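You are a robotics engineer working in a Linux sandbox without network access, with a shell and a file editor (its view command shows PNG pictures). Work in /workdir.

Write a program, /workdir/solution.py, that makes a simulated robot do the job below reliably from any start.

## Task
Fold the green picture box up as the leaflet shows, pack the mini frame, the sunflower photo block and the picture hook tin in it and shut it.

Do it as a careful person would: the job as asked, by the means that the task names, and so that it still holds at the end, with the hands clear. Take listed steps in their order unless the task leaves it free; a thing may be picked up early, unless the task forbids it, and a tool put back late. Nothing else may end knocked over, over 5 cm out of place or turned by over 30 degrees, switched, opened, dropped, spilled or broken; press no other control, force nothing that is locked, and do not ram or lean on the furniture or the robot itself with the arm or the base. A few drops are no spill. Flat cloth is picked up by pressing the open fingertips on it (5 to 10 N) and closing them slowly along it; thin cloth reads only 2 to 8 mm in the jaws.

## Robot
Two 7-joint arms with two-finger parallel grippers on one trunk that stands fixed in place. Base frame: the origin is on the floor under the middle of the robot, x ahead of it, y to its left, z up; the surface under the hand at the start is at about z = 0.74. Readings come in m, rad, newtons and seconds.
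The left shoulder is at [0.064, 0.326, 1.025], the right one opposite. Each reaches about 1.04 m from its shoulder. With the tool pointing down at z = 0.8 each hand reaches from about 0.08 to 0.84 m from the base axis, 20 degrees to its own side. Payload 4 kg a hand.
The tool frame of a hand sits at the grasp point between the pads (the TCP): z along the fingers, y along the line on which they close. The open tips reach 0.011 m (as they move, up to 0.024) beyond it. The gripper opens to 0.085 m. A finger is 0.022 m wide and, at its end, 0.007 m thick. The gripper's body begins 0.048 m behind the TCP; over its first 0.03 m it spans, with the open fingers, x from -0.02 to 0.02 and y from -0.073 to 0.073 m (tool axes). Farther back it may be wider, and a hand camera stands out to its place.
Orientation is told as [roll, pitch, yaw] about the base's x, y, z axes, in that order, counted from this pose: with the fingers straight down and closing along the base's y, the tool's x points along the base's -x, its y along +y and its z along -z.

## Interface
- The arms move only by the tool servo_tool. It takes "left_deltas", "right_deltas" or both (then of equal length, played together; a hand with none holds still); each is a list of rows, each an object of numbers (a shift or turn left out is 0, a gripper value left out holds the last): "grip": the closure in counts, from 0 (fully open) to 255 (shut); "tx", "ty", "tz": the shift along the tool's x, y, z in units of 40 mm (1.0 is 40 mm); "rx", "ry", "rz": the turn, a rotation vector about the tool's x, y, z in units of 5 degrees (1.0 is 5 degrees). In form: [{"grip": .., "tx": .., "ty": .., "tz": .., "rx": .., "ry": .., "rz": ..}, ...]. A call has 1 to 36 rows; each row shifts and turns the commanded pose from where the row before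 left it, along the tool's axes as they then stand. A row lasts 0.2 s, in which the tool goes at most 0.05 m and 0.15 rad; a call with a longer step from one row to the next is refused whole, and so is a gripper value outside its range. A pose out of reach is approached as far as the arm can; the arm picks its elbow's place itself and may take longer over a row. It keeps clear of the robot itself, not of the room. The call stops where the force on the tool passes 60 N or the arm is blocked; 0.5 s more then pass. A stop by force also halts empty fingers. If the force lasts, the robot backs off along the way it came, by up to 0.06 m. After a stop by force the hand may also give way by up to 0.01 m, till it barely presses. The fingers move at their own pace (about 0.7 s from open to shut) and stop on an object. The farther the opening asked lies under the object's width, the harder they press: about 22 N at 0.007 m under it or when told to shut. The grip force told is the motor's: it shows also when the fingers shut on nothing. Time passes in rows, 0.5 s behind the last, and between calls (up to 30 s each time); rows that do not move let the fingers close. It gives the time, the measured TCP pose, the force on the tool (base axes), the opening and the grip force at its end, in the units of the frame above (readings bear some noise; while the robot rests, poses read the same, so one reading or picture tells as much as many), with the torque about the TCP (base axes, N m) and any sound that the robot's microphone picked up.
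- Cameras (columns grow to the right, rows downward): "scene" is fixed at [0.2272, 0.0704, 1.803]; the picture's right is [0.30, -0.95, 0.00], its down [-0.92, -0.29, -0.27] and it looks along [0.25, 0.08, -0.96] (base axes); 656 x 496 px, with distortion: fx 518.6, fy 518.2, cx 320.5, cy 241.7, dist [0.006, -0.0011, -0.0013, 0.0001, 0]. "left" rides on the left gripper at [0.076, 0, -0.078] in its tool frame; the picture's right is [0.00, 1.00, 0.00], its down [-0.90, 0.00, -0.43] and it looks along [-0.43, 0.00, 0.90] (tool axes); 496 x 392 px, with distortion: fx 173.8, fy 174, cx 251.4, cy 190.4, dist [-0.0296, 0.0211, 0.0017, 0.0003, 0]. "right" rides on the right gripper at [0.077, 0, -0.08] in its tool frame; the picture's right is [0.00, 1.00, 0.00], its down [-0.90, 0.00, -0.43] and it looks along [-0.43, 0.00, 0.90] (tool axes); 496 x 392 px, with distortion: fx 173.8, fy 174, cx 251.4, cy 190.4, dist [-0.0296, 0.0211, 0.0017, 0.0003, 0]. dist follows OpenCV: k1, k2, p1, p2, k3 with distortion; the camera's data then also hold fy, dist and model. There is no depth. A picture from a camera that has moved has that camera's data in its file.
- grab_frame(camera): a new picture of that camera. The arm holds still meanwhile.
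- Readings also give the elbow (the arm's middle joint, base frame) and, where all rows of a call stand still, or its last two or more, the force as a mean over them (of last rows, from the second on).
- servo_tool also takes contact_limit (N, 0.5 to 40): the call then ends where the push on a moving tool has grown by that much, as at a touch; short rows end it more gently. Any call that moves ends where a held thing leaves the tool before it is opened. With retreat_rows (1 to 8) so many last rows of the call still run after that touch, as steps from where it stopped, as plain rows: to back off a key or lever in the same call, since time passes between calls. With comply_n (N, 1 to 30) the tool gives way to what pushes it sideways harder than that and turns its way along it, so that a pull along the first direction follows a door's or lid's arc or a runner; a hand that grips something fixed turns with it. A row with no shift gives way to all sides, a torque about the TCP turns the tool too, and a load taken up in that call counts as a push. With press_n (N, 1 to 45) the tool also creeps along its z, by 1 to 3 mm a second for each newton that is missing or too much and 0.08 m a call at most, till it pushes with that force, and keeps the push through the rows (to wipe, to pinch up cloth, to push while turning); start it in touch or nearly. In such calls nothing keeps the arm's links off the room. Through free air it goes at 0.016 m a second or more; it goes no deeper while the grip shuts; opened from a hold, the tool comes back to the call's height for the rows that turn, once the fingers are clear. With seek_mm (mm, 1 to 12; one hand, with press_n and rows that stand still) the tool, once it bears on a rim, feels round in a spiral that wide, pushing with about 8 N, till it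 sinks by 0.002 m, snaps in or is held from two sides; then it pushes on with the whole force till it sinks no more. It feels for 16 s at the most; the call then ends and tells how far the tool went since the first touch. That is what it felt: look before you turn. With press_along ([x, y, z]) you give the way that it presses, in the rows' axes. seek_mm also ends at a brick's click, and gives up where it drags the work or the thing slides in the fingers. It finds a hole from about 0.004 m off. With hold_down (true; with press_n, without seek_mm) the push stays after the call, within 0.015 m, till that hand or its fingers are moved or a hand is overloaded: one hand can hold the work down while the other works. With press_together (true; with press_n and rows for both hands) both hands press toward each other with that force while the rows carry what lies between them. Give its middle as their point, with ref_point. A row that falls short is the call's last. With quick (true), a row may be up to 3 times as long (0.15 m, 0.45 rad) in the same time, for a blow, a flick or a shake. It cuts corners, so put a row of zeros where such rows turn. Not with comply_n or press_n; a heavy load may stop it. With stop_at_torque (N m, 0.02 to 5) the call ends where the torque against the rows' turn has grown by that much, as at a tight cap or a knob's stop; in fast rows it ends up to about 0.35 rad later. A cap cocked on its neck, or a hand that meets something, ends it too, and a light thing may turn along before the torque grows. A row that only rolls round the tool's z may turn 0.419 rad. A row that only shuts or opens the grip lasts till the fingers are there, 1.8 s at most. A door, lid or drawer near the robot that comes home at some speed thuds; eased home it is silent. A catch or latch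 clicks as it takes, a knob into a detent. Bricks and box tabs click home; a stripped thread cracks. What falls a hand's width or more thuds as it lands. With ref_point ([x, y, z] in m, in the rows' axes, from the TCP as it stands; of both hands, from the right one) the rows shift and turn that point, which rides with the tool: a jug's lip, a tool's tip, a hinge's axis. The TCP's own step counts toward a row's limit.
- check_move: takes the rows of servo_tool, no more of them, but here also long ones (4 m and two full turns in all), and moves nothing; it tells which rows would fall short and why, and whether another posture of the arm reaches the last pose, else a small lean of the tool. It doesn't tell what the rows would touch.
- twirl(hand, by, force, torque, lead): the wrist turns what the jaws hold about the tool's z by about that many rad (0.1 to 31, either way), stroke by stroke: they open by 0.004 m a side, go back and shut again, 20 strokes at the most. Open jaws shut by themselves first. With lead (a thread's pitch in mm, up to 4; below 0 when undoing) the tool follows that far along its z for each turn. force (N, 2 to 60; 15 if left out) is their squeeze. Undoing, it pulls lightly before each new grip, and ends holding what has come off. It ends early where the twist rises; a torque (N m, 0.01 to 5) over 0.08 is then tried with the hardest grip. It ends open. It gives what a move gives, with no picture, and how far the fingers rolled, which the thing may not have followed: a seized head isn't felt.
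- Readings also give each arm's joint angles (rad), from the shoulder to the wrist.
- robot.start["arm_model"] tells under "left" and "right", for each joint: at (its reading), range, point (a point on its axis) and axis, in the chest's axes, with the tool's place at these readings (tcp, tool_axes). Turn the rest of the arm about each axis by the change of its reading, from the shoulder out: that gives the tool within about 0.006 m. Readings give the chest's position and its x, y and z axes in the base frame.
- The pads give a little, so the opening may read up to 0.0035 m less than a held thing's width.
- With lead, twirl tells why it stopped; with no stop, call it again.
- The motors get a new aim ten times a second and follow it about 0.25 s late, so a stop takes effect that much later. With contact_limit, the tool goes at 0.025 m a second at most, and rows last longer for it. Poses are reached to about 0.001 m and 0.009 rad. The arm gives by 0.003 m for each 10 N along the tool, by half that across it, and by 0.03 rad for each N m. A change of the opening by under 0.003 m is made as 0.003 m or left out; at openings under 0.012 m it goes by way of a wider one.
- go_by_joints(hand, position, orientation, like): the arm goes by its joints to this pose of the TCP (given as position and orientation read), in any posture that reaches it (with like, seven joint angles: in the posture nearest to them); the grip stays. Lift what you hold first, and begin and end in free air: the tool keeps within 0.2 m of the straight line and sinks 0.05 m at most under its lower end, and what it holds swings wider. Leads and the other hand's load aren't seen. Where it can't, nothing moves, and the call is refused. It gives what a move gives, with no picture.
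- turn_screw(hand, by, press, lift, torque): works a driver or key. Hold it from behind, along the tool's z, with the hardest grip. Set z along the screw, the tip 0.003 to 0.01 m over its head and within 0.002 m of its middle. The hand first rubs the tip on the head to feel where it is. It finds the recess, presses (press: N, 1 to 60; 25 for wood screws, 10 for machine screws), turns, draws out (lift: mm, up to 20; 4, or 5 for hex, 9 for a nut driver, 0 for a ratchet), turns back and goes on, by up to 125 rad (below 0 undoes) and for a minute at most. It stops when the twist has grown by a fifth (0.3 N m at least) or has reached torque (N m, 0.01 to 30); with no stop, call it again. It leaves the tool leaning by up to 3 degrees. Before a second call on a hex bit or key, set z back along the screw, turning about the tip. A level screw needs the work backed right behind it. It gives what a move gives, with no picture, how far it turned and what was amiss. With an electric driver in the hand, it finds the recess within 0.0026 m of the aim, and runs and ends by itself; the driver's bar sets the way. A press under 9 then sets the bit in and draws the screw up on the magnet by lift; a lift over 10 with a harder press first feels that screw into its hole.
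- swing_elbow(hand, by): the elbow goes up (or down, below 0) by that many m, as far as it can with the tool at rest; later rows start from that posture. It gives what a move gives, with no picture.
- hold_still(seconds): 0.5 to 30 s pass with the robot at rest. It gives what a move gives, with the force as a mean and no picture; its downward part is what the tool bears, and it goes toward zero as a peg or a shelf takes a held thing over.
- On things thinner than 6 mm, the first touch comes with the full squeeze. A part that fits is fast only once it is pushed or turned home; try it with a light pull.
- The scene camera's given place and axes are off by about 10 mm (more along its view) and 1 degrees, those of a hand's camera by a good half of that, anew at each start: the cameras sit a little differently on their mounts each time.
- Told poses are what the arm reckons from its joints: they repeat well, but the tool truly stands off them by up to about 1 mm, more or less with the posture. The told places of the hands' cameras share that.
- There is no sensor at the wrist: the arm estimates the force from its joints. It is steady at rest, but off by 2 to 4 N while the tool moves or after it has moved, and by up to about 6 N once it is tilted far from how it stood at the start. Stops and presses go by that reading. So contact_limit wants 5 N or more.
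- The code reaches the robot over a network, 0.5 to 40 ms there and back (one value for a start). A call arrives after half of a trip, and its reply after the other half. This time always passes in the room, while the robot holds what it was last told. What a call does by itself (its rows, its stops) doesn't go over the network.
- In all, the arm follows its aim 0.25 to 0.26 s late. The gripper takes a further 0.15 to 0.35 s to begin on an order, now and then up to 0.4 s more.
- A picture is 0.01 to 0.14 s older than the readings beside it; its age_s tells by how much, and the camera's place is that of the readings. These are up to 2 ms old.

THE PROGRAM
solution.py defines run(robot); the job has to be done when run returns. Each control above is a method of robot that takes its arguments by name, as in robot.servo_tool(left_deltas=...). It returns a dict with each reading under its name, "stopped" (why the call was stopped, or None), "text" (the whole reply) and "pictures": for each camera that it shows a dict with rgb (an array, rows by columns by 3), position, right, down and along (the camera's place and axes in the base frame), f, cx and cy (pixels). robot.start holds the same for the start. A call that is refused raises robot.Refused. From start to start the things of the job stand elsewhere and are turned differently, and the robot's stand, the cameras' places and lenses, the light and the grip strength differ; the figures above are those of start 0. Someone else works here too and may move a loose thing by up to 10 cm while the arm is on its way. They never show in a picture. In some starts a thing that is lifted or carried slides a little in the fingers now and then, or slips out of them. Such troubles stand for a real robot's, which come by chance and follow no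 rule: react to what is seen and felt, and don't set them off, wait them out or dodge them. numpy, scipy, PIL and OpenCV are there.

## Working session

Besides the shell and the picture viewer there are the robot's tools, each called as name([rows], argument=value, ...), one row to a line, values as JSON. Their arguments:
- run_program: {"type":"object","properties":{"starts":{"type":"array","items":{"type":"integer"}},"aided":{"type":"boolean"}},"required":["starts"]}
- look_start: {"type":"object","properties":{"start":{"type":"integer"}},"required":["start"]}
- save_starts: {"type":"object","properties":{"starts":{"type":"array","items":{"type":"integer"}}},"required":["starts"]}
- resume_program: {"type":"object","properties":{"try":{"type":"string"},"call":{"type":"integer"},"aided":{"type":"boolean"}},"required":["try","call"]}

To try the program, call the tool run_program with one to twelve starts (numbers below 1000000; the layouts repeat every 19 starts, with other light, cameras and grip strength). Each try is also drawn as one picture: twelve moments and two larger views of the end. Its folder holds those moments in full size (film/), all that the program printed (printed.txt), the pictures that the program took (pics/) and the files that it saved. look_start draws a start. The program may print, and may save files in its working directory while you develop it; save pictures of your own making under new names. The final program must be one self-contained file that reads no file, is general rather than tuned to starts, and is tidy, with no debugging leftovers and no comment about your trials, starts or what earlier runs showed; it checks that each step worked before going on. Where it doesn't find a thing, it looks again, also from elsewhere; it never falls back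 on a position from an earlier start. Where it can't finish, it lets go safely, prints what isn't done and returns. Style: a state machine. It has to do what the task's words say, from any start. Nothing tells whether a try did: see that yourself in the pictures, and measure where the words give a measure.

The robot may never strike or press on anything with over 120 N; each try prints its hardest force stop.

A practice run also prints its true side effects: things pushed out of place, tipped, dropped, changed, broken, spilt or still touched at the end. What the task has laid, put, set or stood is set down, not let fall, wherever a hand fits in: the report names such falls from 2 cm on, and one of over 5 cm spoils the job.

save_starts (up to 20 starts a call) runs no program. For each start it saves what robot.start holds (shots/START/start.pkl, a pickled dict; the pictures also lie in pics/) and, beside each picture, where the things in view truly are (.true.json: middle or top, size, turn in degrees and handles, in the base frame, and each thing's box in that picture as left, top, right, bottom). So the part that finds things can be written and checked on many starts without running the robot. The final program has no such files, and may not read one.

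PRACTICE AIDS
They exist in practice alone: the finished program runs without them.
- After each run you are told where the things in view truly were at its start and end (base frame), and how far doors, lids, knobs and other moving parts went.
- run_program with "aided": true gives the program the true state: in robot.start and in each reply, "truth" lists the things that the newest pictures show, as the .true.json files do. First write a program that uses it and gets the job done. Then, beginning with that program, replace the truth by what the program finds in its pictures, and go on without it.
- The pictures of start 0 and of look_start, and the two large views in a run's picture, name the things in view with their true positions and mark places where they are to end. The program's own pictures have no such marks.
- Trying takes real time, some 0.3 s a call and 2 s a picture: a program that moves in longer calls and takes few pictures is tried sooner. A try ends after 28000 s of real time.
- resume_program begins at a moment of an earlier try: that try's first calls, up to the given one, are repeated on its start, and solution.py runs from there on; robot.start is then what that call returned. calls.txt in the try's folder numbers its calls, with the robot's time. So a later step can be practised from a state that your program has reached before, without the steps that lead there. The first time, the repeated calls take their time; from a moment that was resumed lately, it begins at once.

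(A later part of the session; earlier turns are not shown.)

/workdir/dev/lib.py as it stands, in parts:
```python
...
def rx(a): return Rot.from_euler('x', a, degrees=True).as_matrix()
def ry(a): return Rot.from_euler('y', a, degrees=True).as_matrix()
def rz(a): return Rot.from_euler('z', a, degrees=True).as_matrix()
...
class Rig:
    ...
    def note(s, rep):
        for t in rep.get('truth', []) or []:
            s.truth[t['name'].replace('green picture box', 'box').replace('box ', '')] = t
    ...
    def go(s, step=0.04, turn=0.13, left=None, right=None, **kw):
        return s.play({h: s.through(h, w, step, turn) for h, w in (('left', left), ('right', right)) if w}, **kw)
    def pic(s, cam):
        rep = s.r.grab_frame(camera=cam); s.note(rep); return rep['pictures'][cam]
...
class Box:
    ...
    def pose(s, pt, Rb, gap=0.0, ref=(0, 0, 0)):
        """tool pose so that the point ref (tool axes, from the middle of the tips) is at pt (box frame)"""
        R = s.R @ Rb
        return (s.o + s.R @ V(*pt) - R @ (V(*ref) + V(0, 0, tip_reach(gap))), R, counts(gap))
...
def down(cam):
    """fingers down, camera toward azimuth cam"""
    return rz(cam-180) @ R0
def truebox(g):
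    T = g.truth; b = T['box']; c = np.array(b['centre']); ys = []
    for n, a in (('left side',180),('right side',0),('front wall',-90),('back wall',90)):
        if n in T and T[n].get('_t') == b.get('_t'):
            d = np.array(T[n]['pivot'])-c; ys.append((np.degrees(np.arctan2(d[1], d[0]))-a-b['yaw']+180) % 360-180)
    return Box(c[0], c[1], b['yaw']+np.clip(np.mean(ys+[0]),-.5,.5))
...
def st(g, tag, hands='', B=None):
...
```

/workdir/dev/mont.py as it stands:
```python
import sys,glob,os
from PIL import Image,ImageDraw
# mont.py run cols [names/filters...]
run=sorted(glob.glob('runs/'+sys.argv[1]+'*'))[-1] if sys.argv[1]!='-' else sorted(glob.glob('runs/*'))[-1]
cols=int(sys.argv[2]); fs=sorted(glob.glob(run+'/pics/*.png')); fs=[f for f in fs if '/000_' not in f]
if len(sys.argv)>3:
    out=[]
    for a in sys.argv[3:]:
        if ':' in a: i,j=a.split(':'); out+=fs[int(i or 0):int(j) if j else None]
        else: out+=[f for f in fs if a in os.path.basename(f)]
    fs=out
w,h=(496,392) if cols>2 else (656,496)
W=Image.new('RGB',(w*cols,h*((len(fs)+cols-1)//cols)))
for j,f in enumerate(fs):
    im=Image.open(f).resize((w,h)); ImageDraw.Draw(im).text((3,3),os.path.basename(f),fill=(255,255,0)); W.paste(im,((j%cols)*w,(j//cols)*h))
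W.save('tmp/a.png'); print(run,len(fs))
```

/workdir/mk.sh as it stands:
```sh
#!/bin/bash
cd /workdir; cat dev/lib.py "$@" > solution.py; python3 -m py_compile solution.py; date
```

View /workdir/tmp/a.png

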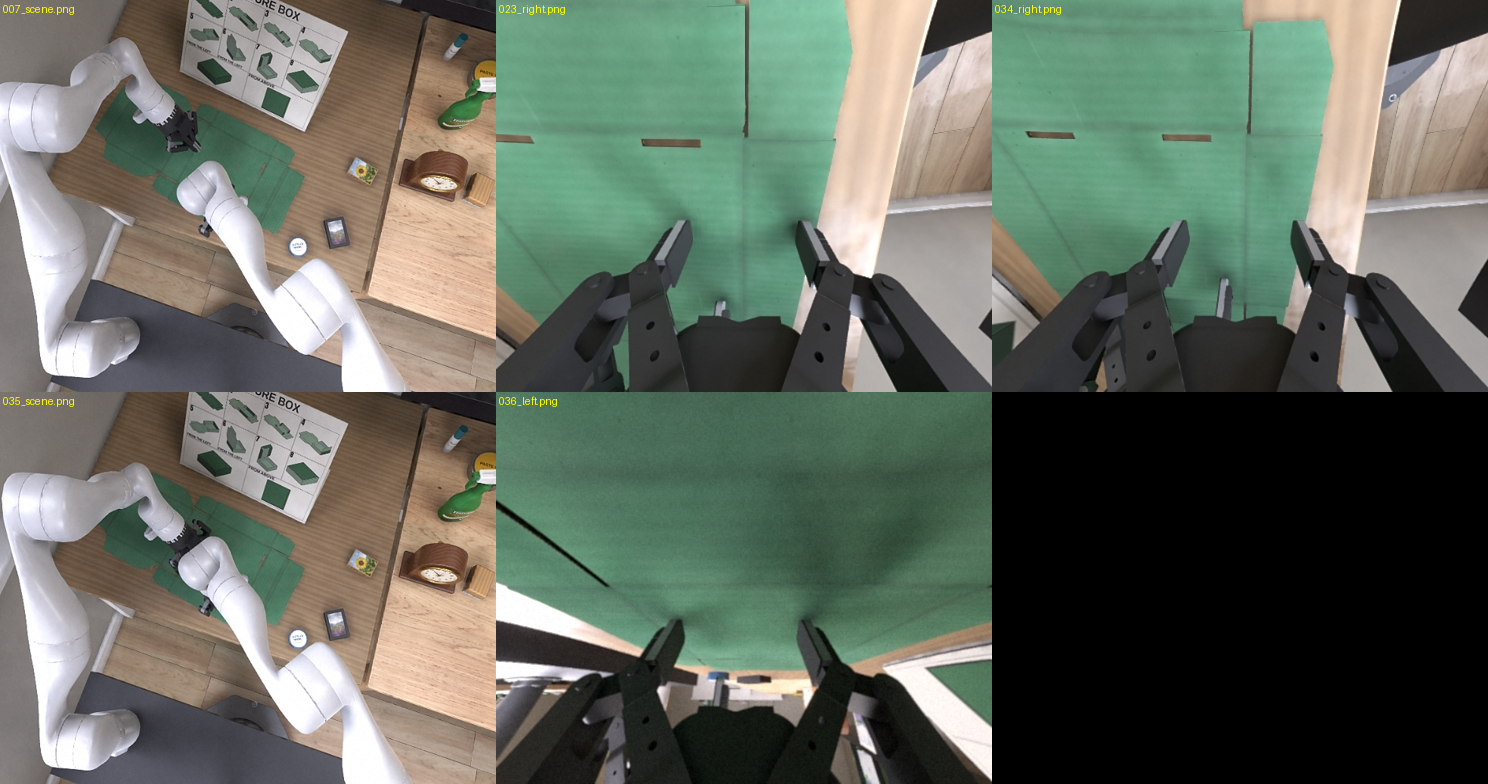

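```bash
cd /workdir && cat > dev/e3.py <<'E'
def trial(g,B,name,RR,G,ref,Y,Z):
    print('=====',name)
    g.go(right=[B.pose((-0.156,Y,0.03),RR,G,ref)])
    g.go(step=0.01,right=[B.pose((-0.156,Y,Z),RR,G,ref)]); st(g,'down','r',B)
    for x in np.arange(-0.151,-0.132,0.003):
        g.go(right=[B.pose((x,Y,Z),RR,G,ref)]); st(g,f'x{x:.3f}','r',B)
        if (B.R.T@g.last['right_force'])[0]<-12: break
    r=0.052; pre=x+0.0965+r
    for a in (2,5,8,12,16):
        g.go(step=0.003,right=[B.pose((pre-0.0965-r*np.cos(np.radians(a)),Y,r*np.sin(np.radians(a))),RR,G,ref)]); st(g,f'a{a}','r',B)
    g.pic('right')
    g.go(step=0.02,right=[B.pose((-0.16,Y,0.012),RR,G,ref),B.pose((-0.16,Y,0.04),RR,G,ref)]); st(g,'off','r',B)
    if g.truth['left side']['now']>1:
        g.go(step=0.02,right=[B.pose((-0.135,Y,0.04),RR,G,ref),B.pose((-0.135,Y,0.0),RR,G,ref)]); st(g,'flat','r',B)
        g.go(step=0.02,right=[B.pose((-0.135,Y,0.04),RR,G,ref)]); st(g,'off','r',B)
def run(robot):
    g = Rig(robot); g.pic('scene'); B = truebox(g)
    RL = rx(-30)@down(90)
    g.go(left=[B.pose((-0.03,0.05,0.02),RL,0.085)])
    g.go(step=0.01,left=[B.pose((-0.03,0.05,-0.006),RL,0.085)]); st(g,'down','lr',B)
    trial(g,B,'C inner',ry(-2.2)@down(-90),0.085,(0,0.0425,0),-0.035,-0.002)
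    trial(g,B,'A outer',down(-90),0.0,(0,-0.007,0),-0.035,-0.0015)
    trial(g,B,'B side',down(0),0.0,(0.011,0,0),-0.06,-0.0015)
    g.go(left=[B.pose((0,0.05,0.2),RL,0.085)],right=[B.pose((-0.13,-0.1,0.1),down(-45),0.0)])
    g.go(right=[B.pose((0,-0.15,0.13),down(-90),0.02)],left=[B.pose((0,0.05,0.12),rx(-70)@down(90)@rz(180),0.085)][:0])
    g.pic('right')
E
./mk.sh dev/e3.py
```

```text
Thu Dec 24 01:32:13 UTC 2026
```

resume_program(try="004_start0", call=4, aided=true)

```text
start 0: the program ran to its end; ended at 79 s after 54 calls; force stops 0; side effects: none; picture: runs/006_start0/film.png
truly, at the start (base frame, m): green picture box middle [0.552, 0.218, 0.741], turned -10.0 degrees; mini frame middle [0.479, -0.131, 0.748], turned -62.0 degrees; green picture box inside top [0.553, 0.22, 0.743], turned -10.0 degrees; sunflower photo block middle [0.664, -0.159, 0.748], turned -14.0 degrees; picture hook tin middle [0.409, -0.04, 0.748], turned -66.0 degrees; green picture box left side middle [0.431, 0.24, 0.741], turned to 0.0 degrees (shut 90.0, open 0.0); green picture box left back ear middle [0.454, 0.366, 0.741], turned to 0.0 degrees (shut 90.0, open 0.0); green picture box back wall middle [0.575, 0.344, 0.741], turned to -0.0 degrees (shut 90.0, open 0.0); green picture box left front ear middle [0.408, 0.115, 0.741], turned to -0.0 degrees (shut 90.0, open 0.0); green picture box front wall middle [0.529, 0.092, 0.741], turned to -0.0 degrees (shut 90.0, open 0.0); green picture box wall top middle [0.524, 0.062, 0.741], turned to -0.0 degrees (shut 90.0, open 0.0); green picture box right side middle [0.673, 0.196, 0.741], turned to 0.0 degrees (shut 90.0, open 0.0); green picture box left lid wing middle [0.487, 0.489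, 0.741], turned to 0.0 degrees (shut 90.0, open 0.0); green picture box inner wall middle [0.518, 0.033, 0.741], turned to 0.0 degrees (shut 90.0, open 0.0); green picture box right back ear middle [0.696, 0.321, 0.741], turned to 0.0 degrees (shut 90.0, open 0.0); green picture box lid middle [0.598, 0.465, 0.741], turned to 0.0 degrees (shut 90.0, open 0.0)
truly, at the end (base frame, m): green picture box middle [0.559, 0.219, 0.741], turned -9.0 degrees; mini frame middle [0.479, -0.131, 0.748], turned -62.0 degrees; green picture box inside top [0.559, 0.22, 0.743], turned -9.0 degrees; sunflower photo block middle [0.664, -0.159, 0.748], turned -14.0 degrees; picture hook tin middle [0.409, -0.04, 0.748], turned -66.0 degrees; green picture box wall top middle [0.534, 0.062, 0.742], turned to -0.0 degrees (shut 90.0, open 0.0); green picture box front wall middle [0.539, 0.092, 0.742], turned to 0.0 degrees (shut 90.0, open 0.0); green picture box inner wall middle [0.53, 0.033, 0.742], turned to -0.0 degrees (shut 90.0, open 0.0); green picture box left front ear middle [0.418, 0.112, 0.742], turned to -0.0 degrees (shut 90.0, open 0.0); green picture box right front ear middle [0.661, 0.073, 0.742], turned to 0.0 degrees (shut 90.0, open 0.0); green picture box back wall middle [0.579, 0.345, 0.742], turned to 0.0 degrees (shut 90.0, open 0.0); green picture box left side middle [0.438, 0.238, 0.742], turned to 0.2 degrees (shut 90.0, open 0.0); green picture box left back ear middle [0.458, 0.364, 0.742], turned to 0.1 degrees (shut 90.0, open 0.0); green picture box right side middle [0.681, 0.199, 0.742], turned to 0.0 degrees (shut 90.0, open 0.0); green picture box right back ear middle [0.701, 0.325, 0.742], turned to 0.1 degrees (shut 90.0, open 0.0);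 green picture box lid middle [0.598, 0.467, 0.742], turned to -0.0 degrees (shut 90.0, open 0.0)
truly, parts that move: green picture box left side turns from 90 (shut) to 0 (open) degrees: 0 at the start, 0 to 11.6 on the way, 0.2 at the end; green picture box left back ear turns from 90 (shut) to 0 (open) degrees: 0 at the start, 0 to 0.1 on the way, 0.1 at the end; green picture box back wall turns from 90 (shut) to 0 (open) degrees: -0 at the start, -0 to 0.1 on the way, 0 at the end; green picture box left front ear turns from 90 (shut) to 0 (open) degrees: -0 at the start, -0 to -0 on the way, -0 at the end; green picture box front wall turns from 90 (shut) to 0 (open) degrees: -0 at the start, -0 to -0 on the way, 0 at the end; green picture box wall top turns from 90 (shut) to 0 (open) degrees: -0 at the start, -0 to -0 on the way, -0 at the end; green picture box right side turns from 90 (shut) to 0 (open) degrees: 0 at the start, 0 to 0 on the way, 0 at the end; green picture box left lid wing turns from 90 (shut) to 0 (open) degrees: 0 at the start, 0 to 0 on the way, 0 at the end
218, 0.741],-9,0  | r F=[-1.3  0.8  3. ] e=[-0.8 -0.2  1.2] g=0.0
x-0.145    t=50 box=[0.559, 0.218, 0.741],-9,0  | r F=[-0.3  0.8  2.4] e=[-0.2 -1.   1.3] g=0.0
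x-0.142    t=50 box=[0.559, 0.218, 0.741],-9,0  | r F=[-0.2  0.2  3.8] e=[-0.6 -0.5  1.3] g=0.0
x-0.139    t=51 box=[0.559, 0.218, 0.741],-9,0  | r F=[-2.3 -1.4  2.9] e=[-1.6 -0.3  1.2] g=0.0
x-0.136    t=52 box=[0.559, 0.218, 0.741],-9,0  | r F=[-5.  -1.6  3.5] e=[-3.9 -0.2  1.3] g=0.0
x-0.133    t=52 box=[0.559, 0.218, 0.741],-9,0  | r F=[-7.9 -2.2  4.1] e=[-6.5 -0.2  1.3] g=0.0
a2         t=53 box=[0.559, 0.218, 0.741],-9,0  | r F=[-7.5 -0.6 -0.2] e=[-6.5 -0.2 -1.9] g=0.0
a5         t=54 box=[0.559, 0.218, 0.741],-9,0 Ls=2 | r F=[-7.   0.7 -1.1] e=[-6.6 -0.2 -2.5] g=0.0
a8         t=55 box=[0.559, 0.218, 0.741],-9,0 Ls=5 | r F=[-6.3  1.2 -1.2] e=[-6.6 -0.3 -3.2] g=0.0
a12        t=56 box=[0.559, 0.218, 0.741],-9,0 Ls=8 | r F=[-6.9  1.  -2.3] e=[-6.5 -0.5 -2.9] g=0.0
a16        t=57 box=[0.559, 0.218, 0.741],-9,0  | r F=[ 0.7 -0.4  0.6] e=[ 0.1 -0.8  0.5] g=0.0
off        t=60 box=[0.559, 0.218, 0.741],-9,0  | r F=[1.6 0.6 0.3] e=[ 0.3 -0.5 -0.8] g=0.0
===== B side
down       t=65 box=[0.559, 0.218, 0.741],-9,0  | r F=[ 0.3 -1.8  4.6] e=[-0.  -0.5  1. ] g=0.0
x-0.151    t=65 box=[0.559, 0.218, 0.741],-9,0  | r F=[-0.7 -0.7  3.5] e=[-1.7  0.2  1.1] g=0.0
x-0.148    t=66 box=[0.559, 0.218, 0.741],-9,0  | r F=[-1.3  0.8  4.2] e=[-0.9  0.1  1.3] g=0.0
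x-0.145    t=67 box=[0.559, 0.218, 0.741],-9,0  | r F=[-2.3  0.7  5.2] e=[-0.6  0.   1.1] g=0.0
x-0.142    t=68 box=[0.559, 0.218, 0.741],-9,0  | r F=[-3.1 -0.6  6.1] e=[-0.7 -0.   1.3] g=0.0
x-0.139    t=68 box=[0.559, 0.218, 0.741],-9,0  | r F=[-2.4  1.2  6. ] e=[-1.6  0.3  1.2] g=0.0
x-0.136    t=69 box=[0.559, 0.218, 0.741],-9,0  | r F=[-5.5  0.5  6.6] e=[-4.5  0.4  1.2] g=0.0
x-0.133    t=70 box=[0.559, 0.218, 0.741],-9,0  | r F=[-8.9 -1.   8. ] e=[-7.3  0.4  1.3] g=0.0
a2         t=71 box=[0.559, 0.218, 0.741],-9,0  | r F=[-7.9  0.9  2.9] e=[-7.3  0.4 -2. ] g=0.0
a5         t=71 box=[0.559, 0.218, 0.741],-9,0 Ls=2 | r F=[-7.8  0.9 -0.6] e=[-7.2 -0.  -3.2] g=0.0
a8         t=72 box=[0.56, 0.218, 0.741],-9,0 Ls=4 | r F=[-7.4  0.9 -2.1] e=[-6.7 -0.2 -3.8] g=0.0
a12        t=73 box=[0.56, 0.218, 0.741],-9,0 Ls=7 | r F=[-7.3  2.  -2.3] e=[-6.7 -0.4 -4.2] g=0.0
a16        t=74 box=[0.56, 0.218, 0.741],-9,0 Ls=9 | r F=[-5.8 -0.6 -2.1] e=[-7.  -0.9 -4.8] g=0.0
off        t=75 box=[0.56, 0.218, 0.741],-9,0  | r F=[ 1.3  0.1 -0.1] e=[-0.4 -1.  -0.2] g=0.0
```

```bash
cd /workdir; head -24 $(ls -d runs/* | tail -1)/printed.txt; python3 dev/mont.py - 2 right
```

```text
down       t=31 box=[0.552, 0.218, 0.741],-10,0  | l F=[-8.5 -0.4 28. ] e=[ 0.5 -0.5 13.3] g=85.4 | r F=[0.3 0.4 0.5] e=[-0.2 -0.7 -0.1] g=85.0
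===== C inner
down       t=34 box=[0.552, 0.218, 0.741],-10,0  | r F=[-0.1 -1.3  5. ] e=[-0.3 -0.8  1.9] g=85.0
x-0.151    t=34 box=[0.552, 0.218, 0.741],-10,0  | r F=[-1.4  0.4  3.8] e=[-2.3  0.1  1.7] g=85.0
x-0.148    t=35 box=[0.552, 0.218, 0.741],-10,0  | r F=[-1.5  0.7  3.8] e=[-2.  -0.   1.6] g=85.0
x-0.145    t=36 box=[0.552, 0.218, 0.741],-10,0  | r F=[-3.3  1.2  3.4] e=[-2.6  0.1  1.5] g=85.0
x-0.142    t=37 box=[0.552, 0.218, 0.741],-10,0  | r F=[-6.8 -0.6  4. ] e=[-5.4  0.2  1.4] g=85.4
x-0.139    t=37 box=[0.553, 0.218, 0.741],-10,0  | r F=[-8.2 -2.   4.9] e=[-7.4  0.1  1.4] g=85.4
x-0.136    t=38 box=[0.555, 0.218, 0.741],-10,0  | r F=[-8.4 -1.8  3.9] e=[-8.9  0.5  1.7] g=85.4
x-0.133    t=39 box=[0.556, 0.218, 0.741],-10,0  | r F=[-10.9  -3.    4.7] e=[-10.4   0.2   1.6] g=85.4
a2         t=40 box=[0.557, 0.219, 0.741],-10,0  | r F=[-8.7 -1.4  0.7] e=[-9.2  0.4 -2.1] g=85.4
a5         t=40 box=[0.558, 0.219, 0.741],-10,0 Ls=3 | r F=[-8.5 -0.7 -1.1] e=[-8.8 -0.1 -2.5] g=85.4
a8         t=41 box=[0.558, 0.218, 0.741],-10,0 Ls=6 | r F=[-9.6 -1.8 -1.2] e=[-8.6 -0.2 -2.5] g=85.0
a12        t=42 box=[0.558, 0.218, 0.741],-9,0 Ls=9 | r F=[-8.4 -0.1 -1.7] e=[-8.6 -0.5 -3.5] g=85.4
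a16        t=43 box=[0.558, 0.218, 0.741],-9,0 Ls=12 | r F=[-9.  -0.3 -2.9] e=[-8.8 -0.4 -4.4] g=85.0
off        t=44 box=[0.559, 0.218, 0.741],-9,0  | r F=[-0.2  0.8  0. ] e=[-0.4 -0.7 -0. ] g=85.0
===== A outer
down       t=47 box=[0.559, 0.218, 0.741],-9,0  | r F=[ 0.5 -1.7  3.1] e=[-0.5 -1.1  1.4] g=0.0
x-0.151    t=48 box=[0.559, 0.218, 0.741],-9,0  | r F=[-0.3  0.5  3.1] e=[-0.3 -0.5  1.2] g=0.0
x-0.148    t=49 box=[0.559, 0.218, 0.741],-9,0  | r F=[-1.3  0.8  3. ] e=[-0.8 -0.2  1.2] g=0.0
x-0.145    t=50 box=[0.559, 0.218, 0.741],-9,0  | r F=[-0.3  0.8  2.4] e=[-0.2 -1.   1.3] g=0.0
x-0.142    t=50 box=[0.559, 0.218, 0.741],-9,0  | r F=[-0.2  0.2  3.8] e=[-0.6 -0.5  1.3] g=0.0
x-0.139    t=51 box=[0.559, 0.218, 0.741],-9,0  | r F=[-2.3 -1.4  2.9] e=[-1.6 -0.3  1.2] g=0.0
x-0.136    t=52 box=[0.559, 0.218, 0.741],-9,0  | r F=[-5.  -1.6  3.5] e=[-3.9 -0.2  1.3] g=0.0
runs/006_start0 4
```

View /workdir/tmp/a.png

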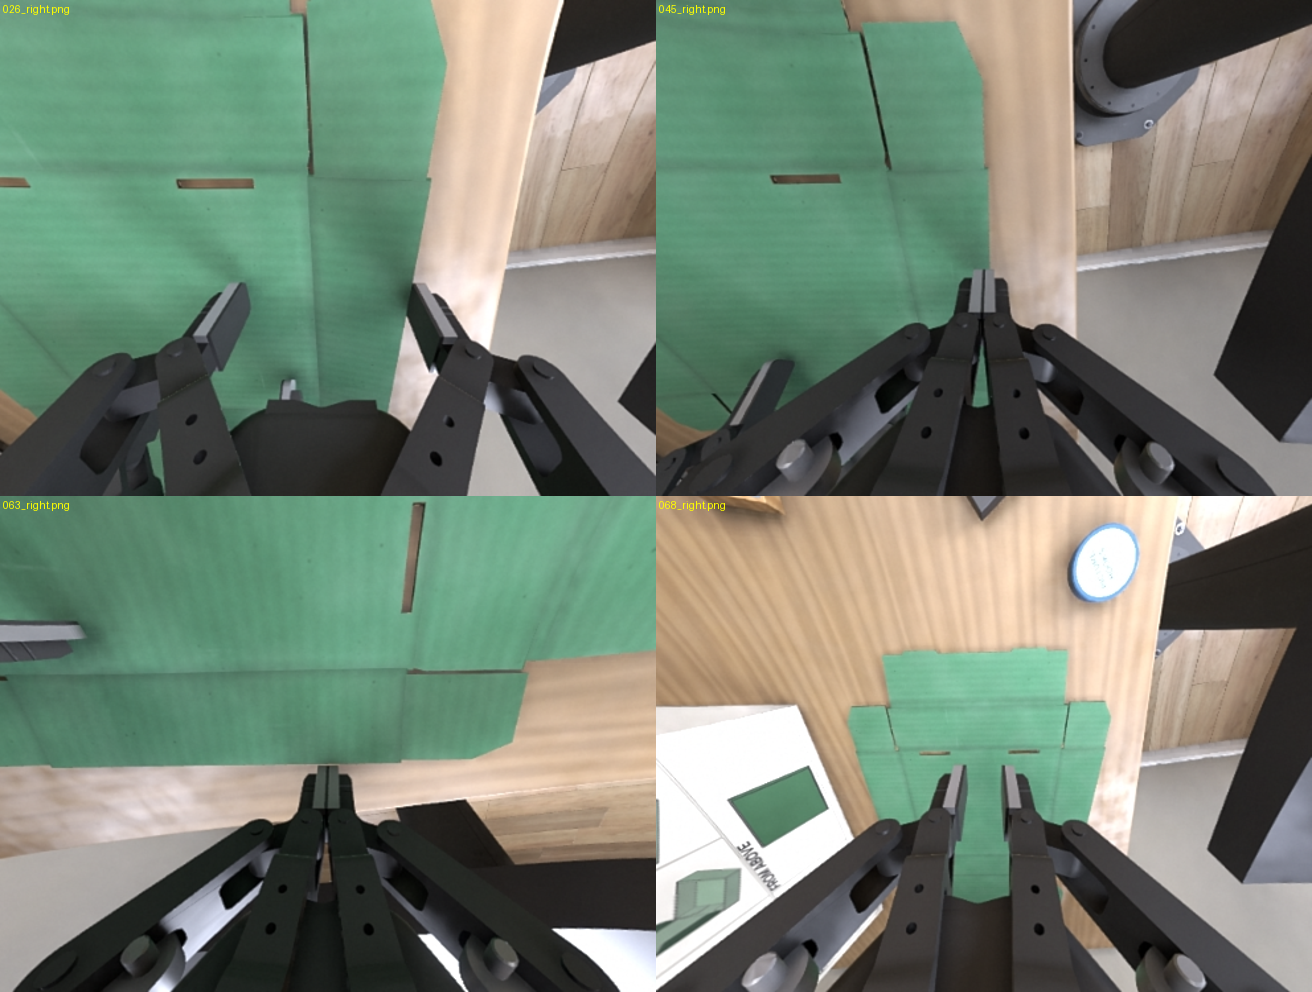

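```bash
cd /workdir && cat >> dev/lib.py <<'E'
LOG = []
_st = st
def st(g, tag, hands='', B=None):
    _st(g, tag, hands, B)
    LOG.append((tag, {k: v for k, v in g.last.items() if k not in ('pictures',)}, dict(g.cmd)))
    pickle.dump(LOG, open('log.pkl', 'wb'))
E
cat > dev/e3.py <<'E'
def run(robot):
    g = Rig(robot); g.pic('scene'); B = truebox(g)
    RL = rx(-30)@down(90)
    RR=ry(-2.2)@down(-90); G=0.085; ref=(0,0.0425,0); Y=-0.035; Z=-0.002
    g.go(left=[B.pose((0.0,0.06,0.02),RL,0.085)],right=[B.pose((-0.156,Y,0.02),RR,G,ref)])
    g.go(step=0.01,left=[B.pose((0.0,0.06,0.008),RL,0.085),B.pose((-0.01,0.06,-0.008),RL,0.085)],right=[B.pose((-0.156,Y,Z),RR,G,ref)]); st(g,'down','lr',B)
    g.go(step=0.004,right=[B.pose((-0.140,Y,Z),RR,G,ref)]); st(g,'push','lr',B)
    r=0.052; pre=0.0085
    def P(a):
        c,s=np.cos(np.radians(a)),np.sin(np.radians(a))
        return B.pose((pre*min(1,(70-a)/40)-0.0965-r*c,Y,r*s),ry(-2.2-min(a,20)*0.5)@down(-90),G,ref)
    for A in ((4,8,12,16,20),(25,30),(35,40),(45,50),(55,60)):
        g.go(right=[P(a) for a in A]); st(g,f'a{A[-1]}','lr',B)
    g.pic('right')
    if g.truth['left side']['now']<10: return
    for x in (-0.11,-0.10,-0.09,-0.08,-0.07,-0.06):
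        RR=ry(10 if x>-0.095 else -3)@down(-90)
        g.go(step=0.005,right=[B.pose((x,Y,0.035),RR,G,ref)]); st(g,f'push{x}','r',B)
        if x==-0.07: g.pic('right')
        g.go(step=0.01,right=[B.pose((-0.15,Y,0.03),RR,G,ref)]); st(g,f'back','r',B)
        a=np.radians(g.truth['left side']['now'])
        g.go(step=0.01,right=[B.pose((-0.15,Y,0.012),down(-90),G,ref),B.pose((-0.099-0.04*np.cos(a),Y,max(0.012,0.04*np.sin(a)-0.003)),down(-90),G,ref)])
    g.go(step=0.01,right=[B.pose((-0.15,Y,0.03),RR,G,ref)]); st(g,f'back','r',B)
    for k in range(2):
        g.last=robot.hold_still(seconds=5); g.note(g.last); st(g,'wait')
    g.pic('right')
E
./mk.sh dev/e3.py
```

```text
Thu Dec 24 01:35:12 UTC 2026
```

resume_program(try="004_start0", call=4, aided=true)

```text
start 0: the program ran to its end; ended at 38 s after 10 calls; force stops 0; side effects: picture box is still touched; picture: runs/007_start0/film.png
truly, at the start (base frame, m): green picture box middle [0.552, 0.218, 0.741], turned -10.0 degrees; mini frame middle [0.479, -0.131, 0.748], turned -62.0 degrees; green picture box inside top [0.553, 0.22, 0.743], turned -10.0 degrees; sunflower photo block middle [0.664, -0.159, 0.748], turned -14.0 degrees; picture hook tin middle [0.409, -0.04, 0.748], turned -66.0 degrees; green picture box left side middle [0.431, 0.24, 0.741], turned to 0.0 degrees (shut 90.0, open 0.0); green picture box left back ear middle [0.454, 0.366, 0.741], turned to 0.0 degrees (shut 90.0, open 0.0); green picture box back wall middle [0.575, 0.344, 0.741], turned to -0.0 degrees (shut 90.0, open 0.0); green picture box left front ear middle [0.408, 0.115, 0.741], turned to -0.0 degrees (shut 90.0, open 0.0); green picture box front wall middle [0.529, 0.092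, 0.741], turned to -0.0 degrees (shut 90.0, open 0.0); green picture box wall top middle [0.524, 0.062, 0.741], turned to -0.0 degrees (shut 90.0, open 0.0); green picture box right side middle [0.673, 0.196, 0.741], turned to 0.0 degrees (shut 90.0, open 0.0); green picture box left lid wing middle [0.487, 0.489, 0.741], turned to 0.0 degrees (shut 90.0, open 0.0); green picture box inner wall middle [0.518, 0.033, 0.741], turned to 0.0 degrees (shut 90.0, open 0.0); green picture box right back ear middle [0.696, 0.321, 0.741], turned to 0.0 degrees (shut 90.0, open 0.0); green picture box lid middle [0.598, 0.465, 0.741], turned to 0.0 degrees (shut 90.0, open 0.0)
truly, at the end (base frame, m): green picture box middle [0.552, 0.218, 0.741], turned -10.0 degrees; mini frame middle [0.479, -0.131, 0.748], turned -62.0 degrees; green picture box inside top [0.553, 0.22, 0.743], turned -10.0 degrees; sunflower photo block middle [0.664, -0.159, 0.748], turned -14.0 degrees; picture hook tin middle [0.409, -0.04, 0.748], turned -66.0 degrees; green picture box back wall middle [0.575, 0.344, 0.741], turned to 0.1 degrees (shut 90.0, open 0.0); green picture box left side middle [0.431, 0.24, 0.741], turned to 0.1 degrees (shut 90.0, open 0.0); green picture box left front ear middle [0.409, 0.114, 0.742], turned to -0.0 degrees (shut 90.0, open 0.0); green picture box left back ear middle [0.454, 0.365, 0.741], turned to 0.1 degrees (shut 90.0, open 0.0); green picture box front wall middle [0.529, 0.092, 0.742], turned to 0.0 degrees (shut 90.0, open 0.0); green picture box right back ear middle [0.696, 0.321, 0.742], turned to 0.1 degrees (shut 90.0, open 0.0); green picture box right side middle [0.674, 0.196, 0.742], turned to 0.1 degrees (shut 90.0, open 0.0);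 green picture box wall top middle [0.524, 0.062, 0.742], turned to -0.0 degrees (shut 90.0, open 0.0); green picture box inner wall middle [0.519, 0.033, 0.742], turned to -0.0 degrees (shut 90.0, open 0.0); green picture box lid middle [0.597, 0.465, 0.742], turned to -0.1 degrees (shut 90.0, open 0.0); green picture box left lid wing middle [0.487, 0.489, 0.742], turned to 0.0 degrees (shut 90.0, open 0.0)
truly, parts that move: green picture box left side turns from 90 (shut) to 0 (open) degrees: 0 at the start, 0 to 0.1 on the way, 0.1 at the end; green picture box left back ear turns from 90 (shut) to 0 (open) degrees: 0 at the start, 0 to 0.1 on the way, 0.1 at the end; green picture box back wall turns from 90 (shut) to 0 (open) degrees: -0 at the start, -0 to 0.1 on the way, 0.1 at the end; green picture box left front ear turns from 90 (shut) to 0 (open) degrees: -0 at the start, -0 to -0 on the way, -0 at the end; green picture box front wall turns from 90 (shut) to 0 (open) degrees: -0 at the start, -0 to -0 on the way, 0 at the end; green picture box wall top turns from 90 (shut) to 0 (open) degrees: -0 at the start, -0 to -0 on the way, -0 at the end; green picture box right side turns from 90 (shut) to 0 (open) degrees: 0 at the start, 0 to 0.1 on the way, 0.1 at the end; green picture box left lid wing turns from 90 (shut) to 0 (open) degrees: 0 at the start, 0 to 0 on the way, 0 at the end
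down       t=32 box=[0.552, 0.218, 0.741],-10,0  | l F=[ 2.2  0.2 25.1] e=[ 6.6 -1.4 14.7] g=86.6 | r F=[ 0.7 -0.3  2.3] e=[ 0.  -0.8  1.8] g=85.4
push       t=33 box=[0.552, 0.218, 0.741],-10,0  | l F=[ 2.  -0.3 25.6] e=[ 6.5 -1.4 14.6] g=87.0 | r F=[-7.2 -0.5  6. ] e=[-7.3  0.4  1.5] g=85.4
a20        t=34 box=[0.552, 0.218, 0.741],-10,0  | l F=[ 2.2 -0.4 25.6] e=[ 6.6 -1.4 14.6] g=87.0 | r F=[1.2 0.6 0.6] e=[-0.3 -1.4  0.2] g=85.0
a30        t=35 box=[0.552, 0.218, 0.741],-10,0  | l F=[ 1.9 -0.4 26. ] e=[ 6.6 -1.4 14.6] g=87.0 | r F=[-0.3  0.8 -0.4] e=[-0.2 -0.4  1. ] g=85.0
a40        t=36 box=[0.552, 0.218, 0.741],-10,0  | l F=[ 1.8 -0.5 26. ] e=[ 6.6 -1.4 14.6] g=87.0 | r F=[-0.3 -0.3 -1.4] e=[-0.6 -0.3  0.6] g=85.0
a50        t=37 box=[0.552, 0.218, 0.741],-10,0  | l F=[ 1.9 -0.2 25.9] e=[ 6.6 -1.4 14.6] g=87.0 | r F=[ 1.1 -0.4 -1.2] e=[ 0.  -0.6  0.6] g=85.0
a60        t=38 box=[0.552, 0.218, 0.741],-10,0  | l F=[ 1.8 -0.5 26.1] e=[ 6.6 -1.4 14.6] g=87.0 | r F=[ 0.6 -0.9 -1.2] e=[-0.4 -0.8  0.8] g=85.0
```

```bash
cd /workdir; head -4 $(ls -d runs/* | tail -1)/printed.txt; python3 dev/mont.py - 3 right
```

```text
down       t=32 box=[0.552, 0.218, 0.741],-10,0  | l F=[ 2.2  0.2 25.1] e=[ 6.6 -1.4 14.7] g=86.6 | r F=[ 0.7 -0.3  2.3] e=[ 0.  -0.8  1.8] g=85.4
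push       t=33 box=[0.552, 0.218, 0.741],-10,0  | l F=[ 2.  -0.3 25.6] e=[ 6.5 -1.4 14.6] g=87.0 | r F=[-7.2 -0.5  6. ] e=[-7.3  0.4  1.5] g=85.4
a20        t=34 box=[0.552, 0.218, 0.741],-10,0  | l F=[ 2.2 -0.4 25.6] e=[ 6.6 -1.4 14.6] g=87.0 | r F=[1.2 0.6 0.6] e=[-0.3 -1.4  0.2] g=85.0
a30        t=35 box=[0.552, 0.218, 0.741],-10,0  | l F=[ 1.9 -0.4 26. ] e=[ 6.6 -1.4 14.6] g=87.0 | r F=[-0.3  0.8 -0.4] e=[-0.2 -0.4  1. ] g=85.0
runs/007_start0 1
```

View /workdir/tmp/a.png

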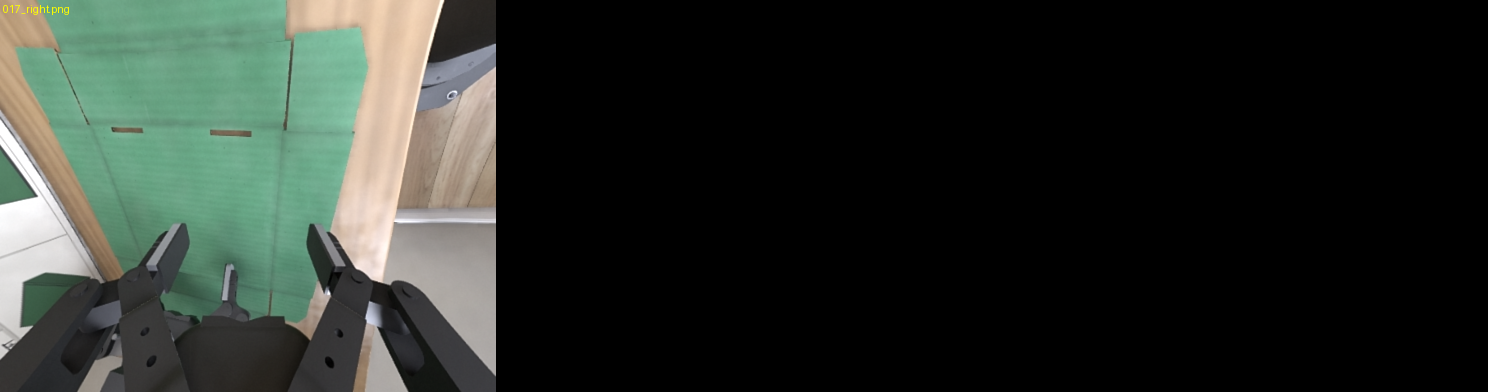

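```bash
cd /workdir && cat > dev/e3.py <<'E'
def run(robot):
    g = Rig(robot); g.pic('scene'); B = truebox(g)
    RL = rx(-30)@down(90)
    RR=ry(-2.2)@down(-90); G=0.085; ref=(0,0.0425,0); Y=-0.035; Z=-0.002
    g.go(left=[B.pose((0.0,0.06,0.02),RL,0.085)],right=[B.pose((-0.156,Y,0.02),RR,G,ref)])
    g.go(step=0.01,left=[B.pose((0.0,0.06,0.008),RL,0.085),B.pose((-0.011,0.06,-0.010),RL,0.085)])
    for pre,roll in ((0.0085,0),(0.012,0),(0.0085,1)):
        print('====',pre,roll)
        g.go(step=0.02,right=[B.pose((-0.156,Y,0.02),RR,G,ref)]); 
        g.go(step=0.01,right=[B.pose((-0.156,Y,Z),RR,G,ref)]); st(g,'down','lr',B)
        g.go(step=0.004,right=[B.pose((-0.1485+pre,Y,Z),RR,G,ref)]); st(g,'push','lr',B)
        r=0.052
        def P(a):
            c,s=np.cos(np.radians(a)),np.sin(np.radians(a))
            return B.pose((pre*min(1,(70-a)/40)-0.0965-r*c,Y,r*s+0.003*min(1,a/6)),rx(roll*np.clip((a-3)*4,0,25))@RR,G,ref)
        for A in ((1,2,3),(4,6),(8,10),(12,14),(16,18),(20,22),(25,28),(32,36),(40,45,50),(55,60)):
            g.go(right=[P(a) for a in A]); st(g,f'a{A[-1]}','r',B)
            if A[-1]>8 and g.truth['left side']['now']<2: break
        if g.truth['left side']['now']>10: break
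    g.pic('right')
    if g.truth['left side']['now']<10: return
    for x in (-0.11,-0.10,-0.09,-0.08,-0.07,-0.06):
        RR=ry(10 if x>-0.095 else -3)@down(-90)
        g.go(step=0.005,right=[B.pose((x,Y,0.035),RR,G,ref)]); st(g,f'push{x}','r',B)
        if x==-0.07: g.pic('right')
        g.go(step=0.01,right=[B.pose((-0.15,Y,0.03),RR,G,ref)]); st(g,f'back','r',B)
        a=np.radians(g.truth['left side']['now'])
        g.go(step=0.01,right=[B.pose((-0.15,Y,0.012),down(-90),G,ref),B.pose((-0.099-0.04*np.cos(a),Y,max(0.012,0.04*np.sin(a)-0.003)),down(-90),G,ref)])
    g.go(step=0.01,right=[B.pose((-0.15,Y,0.03),RR,G,ref)]); st(g,f'back','r',B)
    for k in range(2):
        g.last=robot.hold_still(seconds=5); g.note(g.last); st(g,'wait')
    g.pic('right')
E
./mk.sh dev/e3.py
```

```text
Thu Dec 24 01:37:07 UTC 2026
```

resume_program(try="004_start0", call=4, aided=true)

```text
start 0: the program ran to its end; ended at 59 s after 30 calls; force stops 0; side effects: picture box is still touched; picture: runs/008_start0/film.png
truly, at the start (base frame, m): green picture box middle [0.552, 0.218, 0.741], turned -10.0 degrees; mini frame middle [0.479, -0.131, 0.748], turned -62.0 degrees; green picture box inside top [0.553, 0.22, 0.743], turned -10.0 degrees; sunflower photo block middle [0.664, -0.159, 0.748], turned -14.0 degrees; picture hook tin middle [0.409, -0.04, 0.748], turned -66.0 degrees; green picture box left side middle [0.431, 0.24, 0.741], turned to 0.0 degrees (shut 90.0, open 0.0); green picture box left back ear middle [0.454, 0.366, 0.741], turned to 0.0 degrees (shut 90.0, open 0.0); green picture box back wall middle [0.575, 0.344, 0.741], turned to -0.0 degrees (shut 90.0, open 0.0); green picture box left front ear middle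 [0.408, 0.115, 0.741], turned to -0.0 degrees (shut 90.0, open 0.0); green picture box front wall middle [0.529, 0.092, 0.741], turned to -0.0 degrees (shut 90.0, open 0.0); green picture box wall top middle [0.524, 0.062, 0.741], turned to -0.0 degrees (shut 90.0, open 0.0); green picture box right side middle [0.673, 0.196, 0.741], turned to 0.0 degrees (shut 90.0, open 0.0); green picture box left lid wing middle [0.487, 0.489, 0.741], turned to 0.0 degrees (shut 90.0, open 0.0); green picture box inner wall middle [0.518, 0.033, 0.741], turned to 0.0 degrees (shut 90.0, open 0.0); green picture box right back ear middle [0.696, 0.321, 0.741], turned to 0.0 degrees (shut 90.0, open 0.0); green picture box lid middle [0.598, 0.465, 0.741], turned to 0.0 degrees (shut 90.0, open 0.0)
truly, at the end (base frame, m): green picture box middle [0.554, 0.218, 0.741], turned -10.0 degrees; mini frame middle [0.479, -0.131, 0.748], turned -62.0 degrees; green picture box inside top [0.554, 0.22, 0.743], turned -10.0 degrees; sunflower photo block middle [0.664, -0.159, 0.748], turned -14.0 degrees; picture hook tin middle [0.409, -0.04, 0.748], turned -66.0 degrees; green picture box left side middle [0.432, 0.239, 0.742], turned to 1.6 degrees (shut 90.0, open 0.0); green picture box back wall middle [0.576, 0.344, 0.741], turned to 0.1 degrees (shut 90.0, open 0.0); green picture box left front ear middle [0.411, 0.113, 0.742], turned to -0.0 degrees (shut 90.0, open 0.0); green picture box left back ear middle [0.454, 0.365, 0.742], turned to 0.1 degrees (shut 90.0, open 0.0); green picture box front wall middle [0.532, 0.092, 0.742], turned to -0.0 degrees (shut 90.0, open 0.0); green picture box right back ear middle [0.697, 0.323, 0.742], turned to 0.1 degrees (shut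 90.0, open 0.0); green picture box right side middle [0.675, 0.197, 0.742], turned to 0.1 degrees (shut 90.0, open 0.0); green picture box wall top middle [0.527, 0.062, 0.742], turned to -0.0 degrees (shut 90.0, open 0.0); green picture box inner wall middle [0.522, 0.033, 0.742], turned to -0.0 degrees (shut 90.0, open 0.0); green picture box lid middle [0.597, 0.466, 0.742], turned to -0.1 degrees (shut 90.0, open 0.0); green picture box left lid wing middle [0.486, 0.488, 0.742], turned to 0.0 degrees (shut 90.0, open 0.0)
truly, parts that move: green picture box left side turns from 90 (shut) to 0 (open) degrees: 0 at the start, 0 to 16.4 on the way, 1.6 at the end; green picture box left back ear turns from 90 (shut) to 0 (open) degrees: 0 at the start, 0 to 0.1 on the way, 0.1 at the end; green picture box back wall turns from 90 (shut) to 0 (open) degrees: -0 at the start, -0 to 0.1 on the way, 0.1 at the end; green picture box left front ear turns from 90 (shut) to 0 (open) degrees: -0 at the start, -0 to -0 on the way, -0 at the end; green picture box front wall turns from 90 (shut) to 0 (open) degrees: -0 at the start, -0 to -0 on the way, -0 at the end; green picture box wall top turns from 90 (shut) to 0 (open) degrees: -0 at the start, -0 to -0 on the way, -0 at the end; green picture box right side turns from 90 (shut) to 0 (open) degrees: 0 at the start, 0 to 0.1 on the way, 0.1 at the end; green picture box left lid wing turns from 90 (shut) to 0 (open) degrees: 0 at the start, 0 to 0 on the way, 0 at the end
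5 box=[0.552, 0.218, 0.741],-10,0  | l F=[ 2.5 -1.8 28.5] e=[ 6.9 -1.4 16.4] g=87.0 | r F=[-6.9 -0.   6.4] e=[-7.7  0.3  1.5] g=85.4
a3         t=36 box=[0.552, 0.218, 0.741],-10,0 Ls=2 | r F=[-6.8  2.   0.2] e=[-7.6  0.5 -2.5] g=85.4
a6         t=37 box=[0.552, 0.218, 0.741],-10,0 Ls=6 | r F=[-5.3  2.1 -1. ] e=[-7.3  0.3 -3. ] g=85.0
a10        t=38 box=[0.552, 0.218, 0.741],-10,0 Ls=9 | r F=[-5.1  2.2 -3.1] e=[-7.3  0.1 -3.5] g=85.0
a14        t=39 box=[0.552, 0.218, 0.741],-10,0 Ls=12 | r F=[-6.7  0.6 -2.4] e=[-7.2 -0.2 -4. ] g=85.0
a18        t=40 box=[0.553, 0.218, 0.741],-10,0  | r F=[0.3 1.7 0.5] e=[-0.2 -0.8  0.3] g=85.0
==== 0.012 0
down       t=42 box=[0.552, 0.218, 0.741],-10,0  | l F=[ 2.3 -1.9 28.8] e=[ 7.  -1.4 16.4] g=87.0 | r F=[ 0.4 -1.4  3.6] e=[-1.  -0.3  2.1] g=85.0
push       t=43 box=[0.553, 0.218, 0.741],-10,0  | l F=[ 2.8 -2.  28.2] e=[ 7.  -1.4 16.4] g=87.0 | r F=[-12.   -2.3   4.9] e=[-10.5   0.3   1.5] g=85.4
a3         t=44 box=[0.553, 0.218, 0.741],-10,0 Ls=2 | r F=[-10.1  -0.3  -0.8] e=[-10.2   0.1  -2.9] g=85.4
a6         t=45 box=[0.553, 0.218, 0.741],-10,0 Ls=6 | r F=[-10.5   0.5  -1.1] e=[-9.7  0.  -3.5] g=85.4
a10        t=46 box=[0.553, 0.218, 0.741],-10,0 Ls=9 | r F=[-10.3   1.2  -1.9] e=[-9.6 -0.1 -4.2] g=85.4
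a14        t=47 box=[0.554, 0.218, 0.741],-10,0 Ls=13 | r F=[-9.5 -0.  -1.8] e=[-9.2 -0.1 -3.8] g=85.4
a18        t=48 box=[0.554, 0.218, 0.741],-10,0 Ls=16 | r F=[-8.9  0.1 -1.7] e=[-9.2 -0.4 -4. ] g=85.4
a22        t=49 box=[0.554, 0.218, 0.741],-10,0 Ls=1 | r F=[-0.4 -0.5  1.1] e=[-0.7 -0.8  0.6] g=85.0
==== 0.0085 1
down       t=51 box=[0.554, 0.218, 0.741],-10,0 Ls=1 | l F=[ 3.3 -2.  28.3] e=[ 7.5 -1.1 16.4] g=87.0 | r F=[1.4 0.3 2.2] e=[-0.3 -0.7  2. ] g=85.0
push       t=52 box=[0.554, 0.218, 0.741],-10,0 Ls=1 | l F=[ 3.5 -2.  28. ] e=[ 7.5 -1.1 16.4] g=87.0 | r F=[-6.7 -1.9  4.7] e=[-6.  -0.5  1.6] g=85.4
a3         t=54 box=[0.554, 0.218, 0.741],-10,0 Ls=3 | r F=[-5.3  0.7 -0.2] e=[-5.9 -0.6 -2.3] g=85.0
a6         t=55 box=[0.554, 0.218, 0.741],-10,0 Ls=6 | r F=[-4.5  1.8 -1.8] e=[-5.7 -0.6 -2.4] g=85.0
a10        t=56 box=[0.554, 0.218, 0.741],-10,0 Ls=7 | r F=[-3.4 -0.1 -1.4] e=[-6.1 -0.4 -2.2] g=85.0
a14        t=57 box=[0.554, 0.218, 0.741],-10,0 Ls=10 | r F=[-4.7  0.3 -2.7] e=[-6.5 -0.4 -3.2] g=85.0
a18        t=58 box=[0.554, 0.218, 0.741],-10,0 Ls=11 | r F=[-4.1  0.6 -4.2] e=[-6.8 -1.  -3.1] g=85.0
a22        t=59 box=[0.554, 0.218, 0.741],-10,0 Ls=2 | r F=[0.9 0.7 0.3] e=[-0.5 -0.8  0.2] g=85.0
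```

```bash
cd /workdir; head -12 $(ls -d runs/* | tail -1)/printed.txt
```

```text
==== 0.0085 0
down       t=34 box=[0.552, 0.218, 0.741],-10,0  | l F=[ 2.3 -2.  28.8] e=[ 6.9 -1.4 16.4] g=87.0 | r F=[1.5 0.1 3.1] e=[ 0.1 -0.9  2.1] g=85.0
push       t=35 box=[0.552, 0.218, 0.741],-10,0  | l F=[ 2.5 -1.8 28.5] e=[ 6.9 -1.4 16.4] g=87.0 | r F=[-6.9 -0.   6.4] e=[-7.7  0.3  1.5] g=85.4
a3         t=36 box=[0.552, 0.218, 0.741],-10,0 Ls=2 | r F=[-6.8  2.   0.2] e=[-7.6  0.5 -2.5] g=85.4
a6         t=37 box=[0.552, 0.218, 0.741],-10,0 Ls=6 | r F=[-5.3  2.1 -1. ] e=[-7.3  0.3 -3. ] g=85.0
a10        t=38 box=[0.552, 0.218, 0.741],-10,0 Ls=9 | r F=[-5.1  2.2 -3.1] e=[-7.3  0.1 -3.5] g=85.0
a14        t=39 box=[0.552, 0.218, 0.741],-10,0 Ls=12 | r F=[-6.7  0.6 -2.4] e=[-7.2 -0.2 -4. ] g=85.0
a18        t=40 box=[0.553, 0.218, 0.741],-10,0  | r F=[0.3 1.7 0.5] e=[-0.2 -0.8  0.3] g=85.0
==== 0.012 0
down       t=42 box=[0.552, 0.218, 0.741],-10,0  | l F=[ 2.3 -1.9 28.8] e=[ 7.  -1.4 16.4] g=87.0 | r F=[ 0.4 -1.4  3.6] e=[-1.  -0.3  2.1] g=85.0
push       t=43 box=[0.553, 0.218, 0.741],-10,0  | l F=[ 2.8 -2.  28.2] e=[ 7.  -1.4 16.4] g=87.0 | r F=[-12.   -2.3   4.9] e=[-10.5   0.3   1.5] g=85.4
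a3         t=44 box=[0.553, 0.218, 0.741],-10,0 Ls=2 | r F=[-10.1  -0.3  -0.8] e=[-10.2   0.1  -2.9] g=85.4
```

```bash
cd /workdir && cat > dev/e3.py <<'E'
def run(robot):
    g = Rig(robot); g.pic('scene'); B = truebox(g)
    RL = rx(-30)@down(90)
    RR=ry(-2.2)@down(-90); G=0.085; ref=(0,0.0425,0); Y=-0.03; Z=-0.002
    g.go(left=[B.pose((0.0,0.05,0.02),RL,0.085)],right=[B.pose((-0.156,Y,0.02),RR,G,ref)])
    g.go(step=0.01,left=[B.pose((0.0,0.05,0.008),RL,0.085),B.pose((-0.015,0.05,-0.013),RL,0.085)])
    for pre,roll,par in ((0.0135,1,0),(0.0135,0,1)):
        print('====',pre,roll,par)
        g.go(step=0.02,right=[B.pose((-0.156,Y,0.05),RR,G,ref),B.pose((-0.156,Y,0.02),RR,G,ref)]); 
        g.go(step=0.01,right=[B.pose((-0.156,Y,Z),RR,G,ref)]); st(g,'down','lr',B)
        g.go(step=0.004,right=[B.pose((-0.1485+pre,Y,Z),RR,G,ref)]); st(g,'push','lr',B)
        r=0.052
        def P(a):
            c,s=np.cos(np.radians(a)),np.sin(np.radians(a))
            return B.pose((pre*c-0.0965-r*c+0.004*s,Y,r*s+0.004*min(1,a/6)-0.003*s),ry(par*a)@rx(roll*np.clip((a-3)*4,0,28))@RR,G,ref)
        for A in ((1,2,3),(4,5,6),(7,8,9,10),(12,14),(16,18),(20,22),(25,28),(32,36),(40,45)):
            g.go(right=[P(a) for a in A]); st(g,f'a{A[-1]}','r',B)
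            if A[-1]>8 and g.truth['left side']['now']<A[-1]/3: break
        g.pic('right')
        g.go(step=0.02,right=[B.pose((-0.16,Y,0.03),RR,G,ref),B.pose((-0.16,Y,0.05),RR,G,ref)]); st(g,'off','r',B)
        if par==0:
            g.last=robot.hold_still(seconds=4); g.note(g.last); st(g,'wait')
            g.go(step=0.02,right=[B.pose((-0.135,Y,0.05),RR,G,ref),B.pose((-0.138,Y,0.0),RR,G,ref)]); st(g,'flat','r',B)
            g.go(step=0.02,right=[B.pose((-0.135,Y,0.05),RR,G,ref)]); st(g,'off','r',B)
E
./mk.sh dev/e3.py
```

```text
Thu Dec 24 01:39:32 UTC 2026
```

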